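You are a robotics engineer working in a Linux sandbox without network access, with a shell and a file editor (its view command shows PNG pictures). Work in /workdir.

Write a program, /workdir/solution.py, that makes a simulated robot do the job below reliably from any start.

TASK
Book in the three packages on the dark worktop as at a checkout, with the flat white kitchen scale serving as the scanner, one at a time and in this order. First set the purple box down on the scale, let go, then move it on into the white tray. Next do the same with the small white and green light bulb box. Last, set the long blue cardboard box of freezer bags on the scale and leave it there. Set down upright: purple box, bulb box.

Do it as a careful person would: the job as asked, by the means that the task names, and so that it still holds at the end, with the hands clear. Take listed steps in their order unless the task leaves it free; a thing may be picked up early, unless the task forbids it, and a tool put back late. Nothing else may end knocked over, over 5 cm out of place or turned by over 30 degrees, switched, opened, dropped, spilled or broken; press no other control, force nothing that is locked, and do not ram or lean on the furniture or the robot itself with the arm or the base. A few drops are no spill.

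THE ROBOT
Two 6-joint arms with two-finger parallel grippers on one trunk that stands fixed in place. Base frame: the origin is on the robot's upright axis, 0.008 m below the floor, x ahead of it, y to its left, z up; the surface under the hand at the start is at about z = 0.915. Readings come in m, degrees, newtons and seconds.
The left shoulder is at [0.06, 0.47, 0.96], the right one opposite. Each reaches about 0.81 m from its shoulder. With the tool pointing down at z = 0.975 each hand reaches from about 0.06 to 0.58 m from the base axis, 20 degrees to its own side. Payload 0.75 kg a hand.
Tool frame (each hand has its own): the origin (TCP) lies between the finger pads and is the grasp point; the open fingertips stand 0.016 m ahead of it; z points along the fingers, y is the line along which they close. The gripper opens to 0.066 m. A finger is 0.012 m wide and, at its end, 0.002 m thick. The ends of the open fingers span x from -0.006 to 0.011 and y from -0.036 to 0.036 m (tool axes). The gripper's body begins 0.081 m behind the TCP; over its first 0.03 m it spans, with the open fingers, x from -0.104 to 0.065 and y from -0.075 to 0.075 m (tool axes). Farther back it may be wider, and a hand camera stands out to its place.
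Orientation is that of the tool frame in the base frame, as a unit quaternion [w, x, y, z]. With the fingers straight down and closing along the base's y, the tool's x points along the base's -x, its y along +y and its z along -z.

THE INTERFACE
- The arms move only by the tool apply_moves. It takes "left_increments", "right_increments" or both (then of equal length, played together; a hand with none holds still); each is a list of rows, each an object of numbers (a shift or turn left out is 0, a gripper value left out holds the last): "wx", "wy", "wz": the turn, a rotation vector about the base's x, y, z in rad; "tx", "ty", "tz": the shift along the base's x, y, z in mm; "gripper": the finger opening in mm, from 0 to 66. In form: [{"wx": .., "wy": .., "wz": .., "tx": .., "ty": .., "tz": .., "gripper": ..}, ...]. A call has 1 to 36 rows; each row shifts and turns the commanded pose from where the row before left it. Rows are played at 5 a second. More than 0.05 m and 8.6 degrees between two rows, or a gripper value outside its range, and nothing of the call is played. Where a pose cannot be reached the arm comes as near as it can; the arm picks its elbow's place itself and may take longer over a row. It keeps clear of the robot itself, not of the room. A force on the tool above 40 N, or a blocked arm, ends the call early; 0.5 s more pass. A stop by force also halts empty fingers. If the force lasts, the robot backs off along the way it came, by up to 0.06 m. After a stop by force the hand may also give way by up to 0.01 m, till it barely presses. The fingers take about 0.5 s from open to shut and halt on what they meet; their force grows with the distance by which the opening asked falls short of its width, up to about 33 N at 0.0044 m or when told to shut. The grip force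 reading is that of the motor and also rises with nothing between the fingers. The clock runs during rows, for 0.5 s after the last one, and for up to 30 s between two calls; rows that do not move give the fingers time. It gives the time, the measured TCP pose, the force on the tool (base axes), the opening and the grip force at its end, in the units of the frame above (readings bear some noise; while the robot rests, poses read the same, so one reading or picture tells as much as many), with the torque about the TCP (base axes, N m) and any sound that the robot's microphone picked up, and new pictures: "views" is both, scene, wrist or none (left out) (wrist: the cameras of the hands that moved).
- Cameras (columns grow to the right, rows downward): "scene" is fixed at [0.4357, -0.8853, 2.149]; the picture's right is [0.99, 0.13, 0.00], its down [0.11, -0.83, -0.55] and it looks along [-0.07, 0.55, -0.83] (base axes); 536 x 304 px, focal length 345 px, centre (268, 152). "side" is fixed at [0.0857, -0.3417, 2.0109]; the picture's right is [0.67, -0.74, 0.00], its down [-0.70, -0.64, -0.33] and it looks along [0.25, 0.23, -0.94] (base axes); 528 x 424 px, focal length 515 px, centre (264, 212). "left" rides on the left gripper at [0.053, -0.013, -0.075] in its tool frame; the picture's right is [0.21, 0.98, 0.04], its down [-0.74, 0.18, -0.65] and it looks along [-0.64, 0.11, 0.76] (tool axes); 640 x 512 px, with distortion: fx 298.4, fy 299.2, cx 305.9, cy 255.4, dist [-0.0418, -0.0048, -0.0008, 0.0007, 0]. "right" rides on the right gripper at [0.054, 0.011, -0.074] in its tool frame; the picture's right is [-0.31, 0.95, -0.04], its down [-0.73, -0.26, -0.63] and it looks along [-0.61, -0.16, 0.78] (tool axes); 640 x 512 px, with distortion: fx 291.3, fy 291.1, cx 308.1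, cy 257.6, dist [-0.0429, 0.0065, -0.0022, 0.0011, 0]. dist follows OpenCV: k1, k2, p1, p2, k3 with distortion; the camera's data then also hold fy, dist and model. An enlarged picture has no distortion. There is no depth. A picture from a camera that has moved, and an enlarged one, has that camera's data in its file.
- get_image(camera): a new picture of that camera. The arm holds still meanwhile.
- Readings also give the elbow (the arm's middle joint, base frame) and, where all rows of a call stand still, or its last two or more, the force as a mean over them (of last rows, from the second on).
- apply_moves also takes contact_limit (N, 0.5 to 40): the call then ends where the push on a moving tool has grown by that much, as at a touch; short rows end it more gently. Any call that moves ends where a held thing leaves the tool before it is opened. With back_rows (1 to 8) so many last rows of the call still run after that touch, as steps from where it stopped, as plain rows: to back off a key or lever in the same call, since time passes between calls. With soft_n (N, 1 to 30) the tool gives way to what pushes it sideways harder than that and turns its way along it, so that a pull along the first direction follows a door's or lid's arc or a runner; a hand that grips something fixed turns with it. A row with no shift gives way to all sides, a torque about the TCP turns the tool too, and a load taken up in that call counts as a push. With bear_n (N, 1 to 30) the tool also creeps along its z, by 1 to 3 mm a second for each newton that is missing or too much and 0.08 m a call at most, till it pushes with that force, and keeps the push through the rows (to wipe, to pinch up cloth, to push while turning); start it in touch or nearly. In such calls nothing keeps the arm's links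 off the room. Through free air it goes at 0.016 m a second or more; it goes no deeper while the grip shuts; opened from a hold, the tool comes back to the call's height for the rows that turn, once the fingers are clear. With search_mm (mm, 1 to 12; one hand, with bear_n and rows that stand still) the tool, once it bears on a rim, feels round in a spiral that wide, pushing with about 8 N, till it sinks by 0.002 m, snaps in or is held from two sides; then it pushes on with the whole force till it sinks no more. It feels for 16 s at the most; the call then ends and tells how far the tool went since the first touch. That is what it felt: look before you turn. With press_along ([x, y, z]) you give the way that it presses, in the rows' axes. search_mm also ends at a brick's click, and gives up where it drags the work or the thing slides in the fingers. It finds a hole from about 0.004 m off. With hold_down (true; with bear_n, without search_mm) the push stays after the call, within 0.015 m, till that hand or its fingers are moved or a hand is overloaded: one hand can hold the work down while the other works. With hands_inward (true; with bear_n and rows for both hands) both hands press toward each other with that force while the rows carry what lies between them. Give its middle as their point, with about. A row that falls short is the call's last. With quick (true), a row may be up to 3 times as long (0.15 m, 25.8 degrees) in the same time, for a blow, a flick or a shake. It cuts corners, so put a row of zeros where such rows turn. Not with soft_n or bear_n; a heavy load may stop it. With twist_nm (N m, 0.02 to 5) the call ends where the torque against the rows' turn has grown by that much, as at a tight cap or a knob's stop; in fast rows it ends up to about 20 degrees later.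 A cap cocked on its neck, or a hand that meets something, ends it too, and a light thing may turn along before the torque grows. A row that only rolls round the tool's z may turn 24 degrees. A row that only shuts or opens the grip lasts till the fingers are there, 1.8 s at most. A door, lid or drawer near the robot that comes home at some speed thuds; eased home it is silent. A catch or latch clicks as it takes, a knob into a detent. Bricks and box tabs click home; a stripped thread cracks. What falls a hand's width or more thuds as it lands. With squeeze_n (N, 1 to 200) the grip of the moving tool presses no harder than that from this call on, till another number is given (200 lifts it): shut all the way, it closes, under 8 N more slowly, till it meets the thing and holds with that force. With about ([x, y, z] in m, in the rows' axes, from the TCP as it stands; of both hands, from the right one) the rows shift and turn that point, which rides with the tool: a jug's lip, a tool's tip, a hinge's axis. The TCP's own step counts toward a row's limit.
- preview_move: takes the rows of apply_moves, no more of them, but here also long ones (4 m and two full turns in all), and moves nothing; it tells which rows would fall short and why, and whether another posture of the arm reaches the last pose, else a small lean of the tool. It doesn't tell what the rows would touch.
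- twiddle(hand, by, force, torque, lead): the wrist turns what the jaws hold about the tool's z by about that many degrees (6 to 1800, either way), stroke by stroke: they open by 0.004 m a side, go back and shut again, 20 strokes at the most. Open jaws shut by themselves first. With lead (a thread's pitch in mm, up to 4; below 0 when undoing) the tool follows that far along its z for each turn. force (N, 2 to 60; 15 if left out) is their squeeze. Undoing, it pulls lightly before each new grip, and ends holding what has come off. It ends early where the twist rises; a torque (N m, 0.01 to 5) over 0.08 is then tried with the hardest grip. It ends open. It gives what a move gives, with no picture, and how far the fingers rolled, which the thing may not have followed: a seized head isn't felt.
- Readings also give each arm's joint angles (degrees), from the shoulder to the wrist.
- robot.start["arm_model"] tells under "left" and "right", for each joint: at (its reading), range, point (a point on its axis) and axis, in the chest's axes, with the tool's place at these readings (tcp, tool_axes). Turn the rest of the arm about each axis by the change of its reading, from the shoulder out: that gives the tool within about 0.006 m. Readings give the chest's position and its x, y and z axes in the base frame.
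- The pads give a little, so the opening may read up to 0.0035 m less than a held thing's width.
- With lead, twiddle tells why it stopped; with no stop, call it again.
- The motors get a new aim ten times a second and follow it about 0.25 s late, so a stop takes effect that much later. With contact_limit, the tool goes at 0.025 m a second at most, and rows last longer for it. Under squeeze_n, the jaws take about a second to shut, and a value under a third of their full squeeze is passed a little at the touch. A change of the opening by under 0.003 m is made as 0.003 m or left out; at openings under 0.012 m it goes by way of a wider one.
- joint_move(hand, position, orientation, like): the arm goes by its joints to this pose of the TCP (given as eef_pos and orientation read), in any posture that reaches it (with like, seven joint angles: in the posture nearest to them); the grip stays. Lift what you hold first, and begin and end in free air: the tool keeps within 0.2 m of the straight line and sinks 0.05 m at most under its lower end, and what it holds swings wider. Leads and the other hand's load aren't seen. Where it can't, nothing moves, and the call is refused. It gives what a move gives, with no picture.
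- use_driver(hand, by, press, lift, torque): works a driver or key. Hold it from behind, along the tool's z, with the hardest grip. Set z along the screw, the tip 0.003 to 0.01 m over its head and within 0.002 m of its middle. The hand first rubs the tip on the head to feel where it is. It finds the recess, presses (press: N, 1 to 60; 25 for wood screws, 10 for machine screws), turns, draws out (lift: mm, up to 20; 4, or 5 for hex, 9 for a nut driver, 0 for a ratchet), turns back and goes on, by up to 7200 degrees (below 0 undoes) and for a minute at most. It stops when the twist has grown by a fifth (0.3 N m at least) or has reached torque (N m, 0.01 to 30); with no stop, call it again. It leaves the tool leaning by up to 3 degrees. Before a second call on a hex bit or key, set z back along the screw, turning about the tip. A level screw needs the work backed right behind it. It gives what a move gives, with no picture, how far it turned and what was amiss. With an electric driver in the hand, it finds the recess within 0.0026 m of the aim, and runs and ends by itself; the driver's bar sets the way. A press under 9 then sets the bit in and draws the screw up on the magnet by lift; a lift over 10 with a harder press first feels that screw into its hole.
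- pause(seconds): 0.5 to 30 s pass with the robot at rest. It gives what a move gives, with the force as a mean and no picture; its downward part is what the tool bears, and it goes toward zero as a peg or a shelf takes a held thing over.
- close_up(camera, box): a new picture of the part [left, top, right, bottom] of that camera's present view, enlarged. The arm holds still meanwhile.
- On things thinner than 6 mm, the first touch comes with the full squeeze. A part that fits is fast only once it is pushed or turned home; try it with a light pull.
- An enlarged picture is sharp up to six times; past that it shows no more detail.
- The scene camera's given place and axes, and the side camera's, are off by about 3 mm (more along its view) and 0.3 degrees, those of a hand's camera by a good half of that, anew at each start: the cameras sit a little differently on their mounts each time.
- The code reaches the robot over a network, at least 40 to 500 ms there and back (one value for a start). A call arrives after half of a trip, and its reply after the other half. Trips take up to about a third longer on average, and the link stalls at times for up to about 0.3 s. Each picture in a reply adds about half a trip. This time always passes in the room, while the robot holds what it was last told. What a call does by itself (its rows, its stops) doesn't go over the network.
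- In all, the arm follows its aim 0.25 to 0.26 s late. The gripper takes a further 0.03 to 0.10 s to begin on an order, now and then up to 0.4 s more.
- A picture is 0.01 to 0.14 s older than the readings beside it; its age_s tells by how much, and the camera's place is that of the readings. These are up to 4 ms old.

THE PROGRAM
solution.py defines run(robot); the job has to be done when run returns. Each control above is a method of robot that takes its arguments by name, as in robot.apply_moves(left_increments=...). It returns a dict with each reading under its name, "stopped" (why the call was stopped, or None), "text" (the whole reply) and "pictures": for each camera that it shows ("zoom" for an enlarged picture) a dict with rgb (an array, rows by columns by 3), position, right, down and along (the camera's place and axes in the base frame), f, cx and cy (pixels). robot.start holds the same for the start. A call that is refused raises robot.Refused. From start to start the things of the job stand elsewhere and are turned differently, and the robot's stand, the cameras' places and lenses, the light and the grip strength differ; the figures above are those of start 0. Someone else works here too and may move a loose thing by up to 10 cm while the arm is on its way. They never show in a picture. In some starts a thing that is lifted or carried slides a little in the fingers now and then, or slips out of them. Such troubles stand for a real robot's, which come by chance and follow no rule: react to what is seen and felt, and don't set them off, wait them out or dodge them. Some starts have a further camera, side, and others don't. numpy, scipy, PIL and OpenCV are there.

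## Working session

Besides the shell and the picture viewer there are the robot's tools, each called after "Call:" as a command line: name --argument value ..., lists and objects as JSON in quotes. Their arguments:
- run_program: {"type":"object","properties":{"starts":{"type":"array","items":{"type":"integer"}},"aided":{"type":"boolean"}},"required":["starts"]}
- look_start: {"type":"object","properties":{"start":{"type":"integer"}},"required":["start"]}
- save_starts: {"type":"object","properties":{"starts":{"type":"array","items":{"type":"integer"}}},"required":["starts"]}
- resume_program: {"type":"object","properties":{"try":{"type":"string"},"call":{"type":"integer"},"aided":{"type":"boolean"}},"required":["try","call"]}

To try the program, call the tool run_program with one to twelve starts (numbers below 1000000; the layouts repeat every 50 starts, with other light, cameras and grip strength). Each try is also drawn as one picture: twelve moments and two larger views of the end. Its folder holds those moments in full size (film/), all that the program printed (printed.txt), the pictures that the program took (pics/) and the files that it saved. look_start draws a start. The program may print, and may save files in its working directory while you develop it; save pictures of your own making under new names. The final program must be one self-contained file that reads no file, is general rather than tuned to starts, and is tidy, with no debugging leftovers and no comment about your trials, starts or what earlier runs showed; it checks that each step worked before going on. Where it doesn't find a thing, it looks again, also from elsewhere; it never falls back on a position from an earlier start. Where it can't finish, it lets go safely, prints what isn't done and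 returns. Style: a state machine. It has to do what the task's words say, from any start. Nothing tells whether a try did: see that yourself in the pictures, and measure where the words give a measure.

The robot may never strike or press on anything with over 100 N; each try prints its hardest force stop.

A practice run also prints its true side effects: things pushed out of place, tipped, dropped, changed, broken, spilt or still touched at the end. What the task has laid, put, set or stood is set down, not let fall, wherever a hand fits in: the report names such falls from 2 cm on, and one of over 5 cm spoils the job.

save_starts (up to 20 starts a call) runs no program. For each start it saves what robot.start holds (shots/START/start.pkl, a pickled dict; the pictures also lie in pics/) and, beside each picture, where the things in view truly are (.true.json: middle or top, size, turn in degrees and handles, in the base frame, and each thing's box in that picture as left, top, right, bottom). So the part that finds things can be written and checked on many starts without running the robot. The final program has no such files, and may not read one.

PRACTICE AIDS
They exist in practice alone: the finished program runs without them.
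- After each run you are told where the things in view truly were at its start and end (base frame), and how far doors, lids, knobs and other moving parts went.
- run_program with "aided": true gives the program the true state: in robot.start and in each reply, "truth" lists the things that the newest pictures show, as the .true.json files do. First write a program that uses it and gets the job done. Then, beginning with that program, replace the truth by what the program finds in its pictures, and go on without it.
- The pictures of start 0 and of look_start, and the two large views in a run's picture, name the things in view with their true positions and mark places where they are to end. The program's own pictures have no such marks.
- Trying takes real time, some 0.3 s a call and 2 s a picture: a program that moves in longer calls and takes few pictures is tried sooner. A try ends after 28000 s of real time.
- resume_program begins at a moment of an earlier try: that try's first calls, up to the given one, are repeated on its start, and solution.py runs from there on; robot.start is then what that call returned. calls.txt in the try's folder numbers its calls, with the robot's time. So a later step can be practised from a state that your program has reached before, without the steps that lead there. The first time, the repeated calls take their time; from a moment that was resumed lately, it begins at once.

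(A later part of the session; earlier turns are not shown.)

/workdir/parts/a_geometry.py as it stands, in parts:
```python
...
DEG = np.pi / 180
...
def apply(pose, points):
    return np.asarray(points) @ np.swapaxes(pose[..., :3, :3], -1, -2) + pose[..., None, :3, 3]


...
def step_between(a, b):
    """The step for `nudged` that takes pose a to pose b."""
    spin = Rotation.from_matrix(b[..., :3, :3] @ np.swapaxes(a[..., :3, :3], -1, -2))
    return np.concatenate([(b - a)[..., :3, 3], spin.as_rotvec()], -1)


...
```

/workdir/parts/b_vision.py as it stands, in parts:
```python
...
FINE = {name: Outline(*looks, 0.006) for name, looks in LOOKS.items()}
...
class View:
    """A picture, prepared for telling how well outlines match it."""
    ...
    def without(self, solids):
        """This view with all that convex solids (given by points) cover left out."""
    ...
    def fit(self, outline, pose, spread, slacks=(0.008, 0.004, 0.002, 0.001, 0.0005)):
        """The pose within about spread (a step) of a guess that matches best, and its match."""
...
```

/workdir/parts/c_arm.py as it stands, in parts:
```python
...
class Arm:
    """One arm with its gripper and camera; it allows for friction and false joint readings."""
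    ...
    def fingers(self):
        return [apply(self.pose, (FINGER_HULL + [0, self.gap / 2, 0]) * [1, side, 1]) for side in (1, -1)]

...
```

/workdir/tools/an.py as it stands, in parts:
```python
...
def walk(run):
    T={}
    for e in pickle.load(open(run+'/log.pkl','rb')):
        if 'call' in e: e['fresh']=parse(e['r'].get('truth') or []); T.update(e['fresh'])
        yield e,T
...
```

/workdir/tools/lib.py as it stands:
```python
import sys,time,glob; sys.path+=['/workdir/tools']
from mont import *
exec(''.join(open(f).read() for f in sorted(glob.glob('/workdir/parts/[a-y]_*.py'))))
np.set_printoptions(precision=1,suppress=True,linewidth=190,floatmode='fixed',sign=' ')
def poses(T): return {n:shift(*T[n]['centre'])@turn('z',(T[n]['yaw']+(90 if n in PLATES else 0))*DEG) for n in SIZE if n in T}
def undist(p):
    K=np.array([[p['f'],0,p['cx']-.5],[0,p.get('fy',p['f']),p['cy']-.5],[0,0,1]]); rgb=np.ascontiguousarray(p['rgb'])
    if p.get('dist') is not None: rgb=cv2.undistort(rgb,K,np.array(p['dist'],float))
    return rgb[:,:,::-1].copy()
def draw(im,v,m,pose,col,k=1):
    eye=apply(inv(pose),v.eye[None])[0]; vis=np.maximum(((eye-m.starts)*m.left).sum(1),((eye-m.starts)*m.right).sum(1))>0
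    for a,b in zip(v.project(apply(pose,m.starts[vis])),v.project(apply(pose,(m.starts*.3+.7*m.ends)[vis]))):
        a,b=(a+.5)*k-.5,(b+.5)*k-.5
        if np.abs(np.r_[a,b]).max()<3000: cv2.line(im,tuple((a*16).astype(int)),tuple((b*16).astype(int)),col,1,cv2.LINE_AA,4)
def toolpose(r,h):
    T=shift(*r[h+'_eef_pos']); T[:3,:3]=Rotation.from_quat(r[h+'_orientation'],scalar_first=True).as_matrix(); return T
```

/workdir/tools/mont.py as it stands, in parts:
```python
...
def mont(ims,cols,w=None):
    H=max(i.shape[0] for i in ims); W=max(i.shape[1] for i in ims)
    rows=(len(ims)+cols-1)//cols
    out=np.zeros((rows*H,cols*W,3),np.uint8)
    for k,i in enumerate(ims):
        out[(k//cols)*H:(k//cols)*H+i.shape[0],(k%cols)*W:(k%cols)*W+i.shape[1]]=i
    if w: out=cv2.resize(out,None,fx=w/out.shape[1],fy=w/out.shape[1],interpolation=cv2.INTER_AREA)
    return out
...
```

```bash
cd /workdir && cat > tools/t_lower.py <<'E'
exec(open('/workdir/tools/an.py').read().split("if __name__")[0])
for run in sys.argv[1:]:
    st=None; last={}; seq=[]
    for e,T in walk(run):
        if 'state' in e:
            if seq: print(run[-7:],st['box'][:4],st['plate'][0],st['hand'][0],' '.join(seq)); seq=[]
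            st=e
        if 'call' in e and e['call'] in('apply_moves','start'):
            r=e['r']
            if st and st['state']=='set_down':
                h=st['hand']; seq.append(f"{(last[h+'_eef_pos'][2]-r[h+'_eef_pos'][2])*1000:.1f}/{r[h+'_contact_force'][2]:.0f}")
            last=r
E
python tools/t_lower.py runs/008_start1 runs/009_start{0,2,4,5,14,20,21}
```

```text
_start1 purp s r 6.3/5 4.3/4 5.5/9 0.1/11 0.4/16 0.1/17 -0.1/10
_start1 purp t l 7.9/2 7.2/3 6.7/7 8.1/7 4.1/6 2.8/7 3.8/7 2.0/13 0.1/13 0.0/14 0.2/9
_start1 bulb s r 4.6/5 3.6/6 1.4/16 0.2/8 -0.1/6 0.0/-2
_start1 bulb t l 7.7/4 5.6/7 8.3/7 8.6/7 3.4/6 3.9/6 2.8/7 2.1/10 0.2/18 0.0/18 0.1/12
_start1 blue s r 4.3/1 5.3/-1 1.6/11 0.0/-2 0.3/8 0.0/-2
_start0 purp s r 8.9/4 4.3/2 4.9/4 1.7/12 0.8/15 0.1/16 0.2/19 0.0/2
_start0 purp t l 5.3/5 7.7/4 6.6/6 6.5/7 7.4/6 3.0/6 4.8/6 0.7/8 0.7/12 0.2/13 0.0/3
_start0 bulb s r 3.2/6 4.3/3 2.8/7 0.2/8 0.2/10 0.5/12 -0.1/3
_start0 bulb t l 7.5/2 6.5/6 7.3/6 7.5/6 3.7/6 3.2/6 4.5/6 2.2/9 0.0/11 0.2/15 0.0/6
_start0 blue s r 4.0/5 2.8/4 5.3/5 2.4/6 1.2/15 0.1/17 0.1/19 0.0/6
_start2 purp s l 5.8/4 2.6/6 3.8/6 4.6/7 3.5/6 4.1/6 2.8/7 0.3/9 0.2/12 0.4/14 0.0/6
_start2 purp t l 6.5/6 4.1/6 8.1/7 6.8/6 6.3/7 3.9/7 4.8/4 2.7/8 1.1/19 0.8/22 1.8/24 2.8/24 1.5/26 2.2/28 0.0/19
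_start2 bulb s r 5.5/3 3.9/6 3.6/5 0.2/7 -0.1/7 0.1/9 -1.9/-8
_start2 bulb t l 6.7/5 7.1/3 7.8/4 2.3/6 3.9/7 3.6/7 3.3/7 1.4/15 0.2/23 0.7/25 3.5/25 1.3/26 0.0/20
_start2 blue s r 3.1/0 2.7/5 3.9/5 2.0/6 0.9/13 0.2/14 0.1/16 0.0/5
_start4 purp s r 6.3/6 0.1/4 4.9/4 4.3/5 4.3/9 0.2/11 0.3/15 0.0/18 -0.1/6
_start4 purp t l 5.4/3 7.7/5 7.4/6 5.4/6 8.2/6 4.2/6 3.6/7 0.7/13 0.6/20 0.8/21 -0.1/12
_start4 bulb s r 7.5/8 2.9/6 3.8/6 2.3/6 0.2/8 0.2/10 -0.2/11 0.0/0
_start4 bulb t l 6.5/4 8.7/6 4.5/6 6.5/6 5.0/6 4.4/6 1.6/12 0.5/18 0.4/22 0.6/24 0.0/10
_start4 blue s r 2.7/5 4.4/7 3.0/6 0.9/12 0.5/15 0.4/16 0.0/-1
_start5 purp s l 8.6/-1 3.0/6 2.7/5 3.7/5 3.8/6 4.0/6 0.7/7 0.3/10 0.0/9 0.1/6
_start5 purp t l 6.3/4 5.6/7 7.2/6 6.8/6 6.3/7 5.2/7 4.3/6 3.9/8 1.4/11 0.2/14 0.6/18 0.0/12
_start5 bulb s r 2.9/6 3.6/8 0.2/9 0.5/14 0.2/13 0.6/-1
_start5 bulb t l 7.1/2 8.1/7 5.2/6 6.7/7 6.4/7 4.1/8 4.1/6 0.7/11 0.4/15 0.6/21 0.0/17
_start5 blue s r 3.7/6 3.7/5 4.4/7 0.8/11 0.4/14 0.1/13 -0.2/-3
start14 purp s r 3.2/5 6.4/3 2.7/5 3.3/7 1.5/12 0.1/14 0.3/16 0.0/5
start14 purp t l 9.0/-1 4.4/6 6.3/6 8.1/5 6.1/5 4.0/7 4.1/6 4.2/7 3.3/6 2.2/8 0.4/12 0.3/14 0.3/17 -0.1/9
start14 bulb s r 0.7/8 8.1/5 3.0/7 0.2/8 0.4/10 0.3/11 -1.5/-10
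start14 bulb t l 6.0/4 6.5/5 6.6/6 8.6/5 5.9/7 4.3/8 3.5/6 4.4/6 1.0/10 0.6/14 0.1/18 -0.1/10
start14 blue s r 3.4/5 3.6/6 4.0/5 2.1/9 0.1/15 0.1/17 -0.1/-2
start20 purp s r 11.0/5 4.6/4 2.1/4 4.9/4 0.8/8 0.1/11 0.4/15 0.0/-3
start20 purp t l 7.7/2 5.6/6 7.3/5 6.8/7 6.6/5 4.1/7 4.8/6 0.6/11 0.5/13 1.0/16 0.1/11
start20 bulb s r 4.4/6 4.8/6 4.3/9 0.3/10 0.5/9 0.3/13 0.0/-4
start20 bulb t l 6.6/4 6.8/7 6.7/6 6.8/6 4.1/7 4.6/5 3.5/7 3.6/6 0.7/13 0.7/18 1.5/18 1.6/19 0.1/10
start20 blue s r 8.2/3 1.5/6 4.8/5 2.9/5 1.7/12 0.5/17 0.2/18 0.9/20 -0.2/8
start21 purp s r 12.3/2 6.7/-8 0.0/5 1.3/9 0.3/11 0.5/-3
start21 purp t l 6.2/5 4.0/7 7.5/7 6.7/6 6.9/7 4.3/8 3.8/7 3.8/6 3.9/6 0.7/8 0.5/13 0.5/16 0.0/5
start21 bulb s r -0.1/6 4.0/6 2.2/6 7.5/5 0.8/11 0.5/15 0.3/15 -0.1/0
start21 bulb t l 5.3/4 6.6/8 6.3/6 7.4/6 6.1/7 3.6/6 4.3/7 2.4/9 0.8/14 -0.1/15 0.4/20 0.0/9
start21 blue s r 9.0/-1 1.8/4 3.1/4 0.4/10 0.4/13 0.1/14 -0.2/-3
```

```bash
cd /workdir && cat > /tmp/v1.py <<'E'
exec(open('/workdir/tools/an.py').read().split("if __name__")[0])
ims=[]
for run in ['runs/009_start0','runs/009_start14','runs/009_start20']:
    st=None
    for e,T in walk(run):
        if 'state' in e: st=e
        if e.get('call')=='get_image' and st['state']=='set_down':
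            ims.append(undist(e['r']['pictures'][st['hand']]))
cv2.imwrite('v/a.png',mont(ims,5,1800))
E
python /tmp/v1.py
```

```text
(no output)
```

View /workdir/v/a.png

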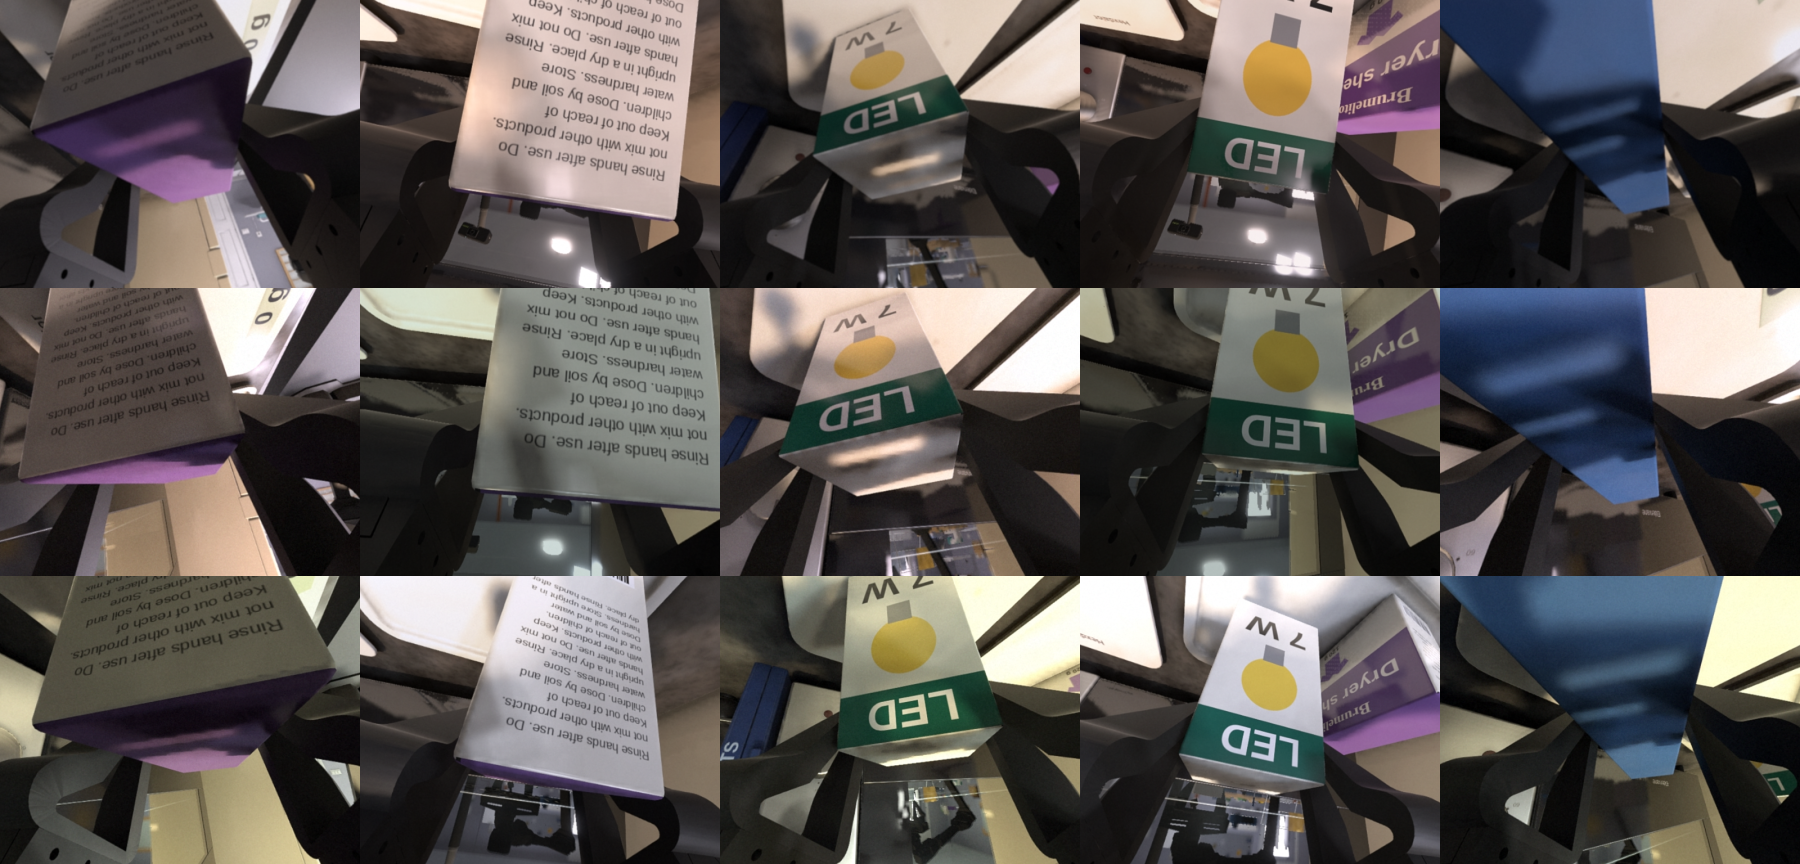

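```bash
cd /workdir && cat > tools/t_hand.py <<'E'
exec(open('/workdir/tools/an.py').read().split("if __name__")[0])
class R: pass
for run in sys.argv[1:]:
    st=None; o=''
    for e,T in walk(run):
        if 'state' in e: st=e
        if e.get('call')=='get_image' and st['state'] in('carry','set_down','release'):
            if st['state']=='carry':
                if o: print(o)
                o=f"{run[-2:]} {st['box'][:4]} {st['hand'][0]}"
            r=R(); r.start=last; a=Arm(r,st['hand']); a.camera_shift=st['shift']
            v=View(e['r']['pictures'][st['hand']],a.camera_shift@inv(a.read_pose)).without([apply(inv(a.pose),f) for f in a.fingers()])
            g=inv(st['held']); p,m=v.fit(FINE[st['box']],g,[.006,.001,.006,1*DEG,5*DEG,1*DEG],(.004,.002,.001,.0005))
            d=step_between(g,p)*np.repeat([1000,1/DEG],3); o+=f" |{m:.2f} {d}"
        if e.get('call')=='apply_moves': last=e['r']
        if e.get('call')=='get_image': keys=list(e['r'])
    print(o)
print(keys)
E
python tools/t_hand.py runs/009_start{0,2,14,20,21}
```

```text
t0 purp r |0.74 [-0.7 -0.7 -1.5  0.1  0.0 -0.2] |0.72 [-1.2 -0.8 -2.1 -0.1 -0.2 -0.1] |0.72 [-1.4 -0.7 -2.9 -1.4  0.8  0.1]
t0 purp l |0.24 [-7.1 -1.3  0.2 -0.1 -2.9 -0.6] |0.28 [-6.6 -1.7  0.8  0.1 -2.3 -0.5] |0.27 [-6.9 -1.3  0.3 -0.5 -2.2 -0.2]
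t0 bulb r |0.68 [ 0.4 -0.3  1.3 -0.4  0.4 -0.0] |0.71 [ 0.5 -0.4  0.1 -0.7 -0.2 -0.1] |0.70 [ 0.2 -0.7  0.1 -0.3 -0.4  0.0]
t0 bulb l |0.70 [-2.3  0.5  0.3 -0.4 -0.7 -0.1] |0.66 [-1.4  0.4  0.2  0.4  0.3 -0.1] |0.64 [-1.3  0.4  0.2 -0.1  1.6  0.3]
t0 blue r |0.66 [-3.2 -0.8 -0.3  0.3 -0.9 -0.2] |0.59 [-3.4 -0.9 -0.1  0.0 -1.1 -0.1] |0.58 [-5.7 -1.0  0.4  0.2  0.8  0.1]
t2 purp l |0.26 [ 0.1  0.4 -2.0  0.4  0.1  0.7] |0.24 [ 1.0  0.2 -2.3 -0.1  0.4 -0.3] |0.26 [ 0.8  0.5 -2.8 -0.6  1.7  0.2]
t2 purp l |0.64 [ 0.7  0.3 -1.0  0.2 -0.3 -0.1] |0.57 [ 0.7  0.3 -1.5  0.6 -0.5 -0.1] |0.44 [  0.6   0.5 -11.4  -0.1   1.8  -0.1]
t2 bulb r |0.63 [-2.6 -0.1 -0.7  0.3 -0.3  0.2] |0.73 [-2.5  0.2 -0.7 -0.1 -0.6 -0.1] |0.72 [-2.9 -0.2 -0.8  0.0 -0.7 -0.4]
t2 bulb l |0.66 [-0.8  0.1 -0.5  0.4 -0.3  0.0] |0.62 [-0.9  0.3 -0.7  0.6 -0.4  0.4] |0.60 [-1.4  0.1 -6.7  1.9  0.5 -0.2]
t2 blue r |0.49 [-6.0  0.4  2.5 -0.2  0.3 -0.3] |0.40 [-7.5  0.8  3.1  0.2 -0.1 -0.6] |0.42 [-7.4  0.4  2.6  0.5  0.3 -0.4]
14 purp r |0.58 [-0.1 -0.1 -0.7 -0.2  0.0  0.1] |0.60 [-0.1 -0.9 -0.4  0.4 -0.1  0.3] |0.61 [-0.5 -1.3 -0.6  0.6 -0.1  0.3]
14 purp l |0.27 [-8.1 -1.1  4.4 -1.1  3.7  0.1] |0.26 [-8.4 -1.2  4.4 -1.3  3.4  0.1] |0.27 [-10.4  -1.1   3.7  -1.3   4.0  -1.1]
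14 bulb r |0.65 [-0.1  0.0  0.3 -0.2 -0.2 -0.2] |0.67 [ 0.0 -0.1 -0.3 -0.7 -0.5 -0.6] |0.65 [-0.3 -0.1 -0.3 -0.4 -0.6 -0.3]
14 bulb l |0.68 [-1.0  0.1 -0.2 -0.1 -0.1  0.2] |0.67 [-1.7  0.5 -0.1 -0.3 -0.4 -0.4] |0.69 [-1.5  0.4 -0.8 -0.7  0.4  0.3]
14 blue r |0.61 [-3.2 -0.2  0.3 -0.3 -0.1  0.1] |0.53 [-3.3 -0.7  0.6 -0.1 -0.5  0.1] |0.52 [-2.8 -0.5  0.3  0.1  0.4 -0.0]
20 purp r |0.51 [-1.6 -0.7 -2.7 -0.5  0.1 -0.1] |0.59 [-1.5 -1.0 -3.0 -0.2 -0.1 -0.4] |0.58 [-1.6 -0.6 -3.3 -0.8  0.4 -0.1]
20 purp l |0.57 [-2.0  1.0 -1.7  0.3 -0.0 -0.3] |0.50 [-0.2  0.4 -2.0  0.5  0.4 -0.6] |0.43 [-1.3  0.7 -3.2 -0.9  0.9  1.1]
20 bulb r |0.74 [-1.1 -0.3  0.2  0.1 -0.4  0.2] |0.73 [-0.6 -0.5  0.4  0.2 -0.4  0.0] |0.72 [-1.1 -0.1 -0.2 -0.1 -0.2  0.4]
20 bulb l |0.69 [-2.8 -0.1 -1.7 -0.1 -0.3  0.4] |0.68 [-2.6  0.7 -1.7 -0.5 -0.1  0.0] |0.75 [-4.2  0.7 -5.4 -1.4  0.6  0.0]
20 blue r |0.54 [-2.1 -0.2  0.7 -0.0 -0.1 -0.0] |0.52 [-4.0 -0.5  1.3  0.1 -0.6 -0.2] |0.50 [-5.7 -0.4  0.4  0.0  1.8  0.2]
21 purp r |0.13 [  4.7   0.4  -7.1  -0.2 -10.6  -0.4] |0.21 [-0.3 -0.6 -1.1 -0.4  1.5 -1.0] |0.27 [-1.5 -1.0 -3.0  1.8 -0.4 -1.5]
21 purp l |0.29 [-0.4 -0.2 -1.8  0.8 -0.2  0.5] |0.25 [-0.4  0.1 -2.6  0.3 -0.0  0.0] |0.24 [-1.9  0.1 -4.9  0.3  0.9 -0.5]
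21 bulb r |0.67 [-0.1 -1.9 -1.9 -0.3 -0.7 -0.4] |0.67 [-0.5 -2.1 -1.3 -0.2 -0.8 -0.4] |0.62 [-0.4 -1.9 -2.0 -0.9 -0.4  0.6]
21 bulb l |0.69 [-0.1 -0.1  0.7  0.1 -0.2  0.2] |0.66 [ 0.0  0.1  0.4  0.0  0.0  0.2] |0.71 [-0.2  0.4  0.4 -0.2  0.3  0.4]
21 blue r |0.58 [-5.5 -2.1  1.5 -0.3 -0.3  0.1] |0.46 [-5.1 -2.0  1.4 -0.5 -0.4  0.3] |0.48 [-5.4 -2.2  1.2 -0.3  0.8  0.5]
['stopped', 'text', 'taken', 'truth', 'pictures']
```

```bash
cd /workdir && python tools/an.py runs/009_start5 all | grep -B2 -A4 "stopped" | cut -c1-150 | head -50; for s in 0 2 3 4 5 14 20 21; do python tools/an.py runs/009_start$s inspect | grep fit | tr '\n' ' ' | tr -s ' '; echo; done
```

```text
   18 close_up scene ([0.371, -0.116, 0.964], 81.0, 0)
   19 l n7 cmd [  0.4   0.5  40.6] got [ 0.7 -0.1 37.8] F [-21  30 -11] 0.0488 
   20 l n22 cmd [ 107.0  193.1   29.7] got [ 3.0 10.5 -8.5] F [-19  27 -10] 0.0488 stopped in row 3 (left hand): the force on the tool passed its limi
recover purple scale left
   21 l n3 cmd [-1.1  0.9  4.2] got [-1.3 -1.9 -6.0] F [ 14 -19   6] 0.0488 
   22 l n3 cmd [ 2.5  2.7 -7.4] got [  0.9   1.4 -13.1] F [ 17 -22   4] 0.0488 
   23 l n2 cmd [-0.7 -0.5 -3.8] got [ 0.4  0.3 -5.1] F [ 17 -23   4] 0.0488 
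--
   48 close_up scene ([0.377, -0.116, 0.963], 79.0, 0)
   49 l n7 cmd [  0.2   1.2  39.7] got [ 2.1 -0.5 36.9] F [-11  16  -6] 0.0488 
   50 l n22 cmd [ 103.0  193.2   30.8] got [-1.0  7.4 -6.9] F [-22  28 -10] 0.0488 stopped in row 3 (left hand): the force on the tool passed its limi
recover purple scale left
   51 l n3 cmd [-1.0  0.7  4.6] got [ 0.1 -2.3 -5.2] F [ 15 -20   6] 0.0488 
   52 l n3 cmd [ 0.8  2.6 -7.0] got [  0.7   3.0 -20.4] F [ 23 -32   4] 0.0488 
   53 l n2 cmd [-0.0 -0.1 -4.0] got [ 0.3  0.2 -1.7] F [-16  21  -8] 0.0488 stopped in row 2 (left hand): the force on the tool passed its limit at 40
recover purple scale left
   54 l n2 cmd [-0.6  0.2  0.4] got [ 0.1 -0.5 -0.3] F [ 14 -18   6] 0.0488 
   55 l n2 cmd [-0.2  0.1  1.3] got [-0.7 -0.7 -1.7] F [ 20 -26   8] 0.0488 
   56 l n2 cmd [-0.0 -0.1 -4.9] got [ 0.0 -0.5 -0.2] F [ 18 -24  10] 0.0488 
--
   79 close_up scene ([0.383, -0.119, 0.964], 80.0, 0)
   80 l n8 cmd [  0.2   1.8  41.8] got [  1.3   1.6  40.7] F [-13  19  -5] 0.0488 
   81 l n22 cmd [ 101.0  192.2   29.5] got [  1.6   6.5 -15.1] F [-22  28 -10] 0.0488 stopped in row 3 (left hand): the force on the tool passed its l
recover purple scale left
   82 l n3 cmd [-0.9  0.4  4.9] got [  0.1  -1.7 -10.9] F [ 19 -25   5] 0.0488 
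   83 l n2 cmd [-0.0 -0.1 -4.0] got [ 0.2 -0.7 -2.7] F [ 18 -24   4] 0.0488 
   84 l n2 cmd [-0.0 -0.1 -4.0] got [ 0.1  0.0 -7.5] F [ 21 -26   5] 0.0488 
 fit tips 0.74 fit scale 0.80 [-5.9 6.0 3.4 2.7 2.1 -0.0] fit scale 0.80 [-5.9 6.0 3.4 2.7 2.1 -0.0] fit tips 0.76 fit tray 0.82 [ 0.4 -7.4 4.6 -1.7 -0.1 0.4] fit tray 0.82 [ 0.5 -7.4 4.6 -1.7 -0.1 0.4] 
 fit tips 0.62 fit scale 0.75 [ -6.5 -17.6 6.5 -5.2 1.4 4.2] fit scale 0.75 [ -6.5 -17.6 6.5 -5.2 1.4 4.2] fit tips 0.71 fit scale 0.82 [ 1.8 10.9 6.6 0.8 -2.1 1.4] fit scale 0.82 [ 1.8 10.9 6.6 0.8 -2.1 1.4] 
 fit tips 0.53 fit scale 0.76 [ 6.2 -2.9 -4.0 -2.0 -1.6 0.7] fit scale 0.76 [ 6.2 -3.0 -4.0 -2.1 -1.6 0.7] fit tips 0.52 fit tray 0.85 [-13.7 -5.1 -1.2 -2.3 2.6 0.5] fit tray 0.84 [-13.6 -5.1 -1.6 -2.4 2.5 0.4] 
 fit tips 0.66 fit scale 0.78 [-1.9 9.1 3.8 2.4 0.7 -1.9] fit scale 0.78 [-1.9 9.1 3.8 2.5 0.7 -1.9] fit tips 0.56 fit tray 0.77 [ -5.0 -17.1 5.0 -3.6 -0.5 -2.7] fit tray 0.77 [ -5.0 -17.1 5.0 -3.6 -0.5 -2.7] 
 fit tips 0.66 fit scale 0.77 [ 8.3 6.3 0.1 2.7 -2.8 -1.4] fit scale 0.77 [ 8.3 6.3 0.1 2.7 -2.8 -1.4] fit tips 0.60 fit scale 0.78 [ 1.7 -4.0 0.6 1.3 1.7 -3.0] fit scale 0.78 [ 1.6 -4.1 0.7 1.3 1.8 -2.9] 
 fit tips 0.57 fit scale 0.77 [-11.9 2.3 7.1 2.4 3.3 1.3] fit scale 0.77 [-11.9 2.3 7.1 2.4 3.3 1.3] fit tips 0.76 fit tray 0.80 [ 7.2 -0.9 4.3 1.4 -1.7 0.1] fit tray 0.80 [ 6.9 -1.1 4.9 1.5 -1.5 0.2] 
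 fit tips 0.60 fit scale 0.76 [-10.4 6.0 2.6 2.8 3.5 -0.4] fit scale 0.76 [-10.4 6.0 2.6 2.8 3.5 -0.4] fit tips 0.82 fit tray 0.83 [ 8.0 16.5 -3.8 2.9 -1.4 1.9] fit tray 0.83 [ 8.0 16.5 -3.8 2.9 -1.5 1.9] 
 fit tips 0.59 fit scale 0.78 [-0.2 -5.7 -4.0 -0.7 1.7 -0.5] fit scale 0.78 [-0.1 -5.7 -4.0 -0.7 1.7 -0.5] fit tips 0.66 fit tray 0.82 [-6.5 -4.4 2.9 -2.2 3.7 2.3] fit tray 0.82 [-6.5 -4.3 2.9 -2.2 3.7 2.3] 
```

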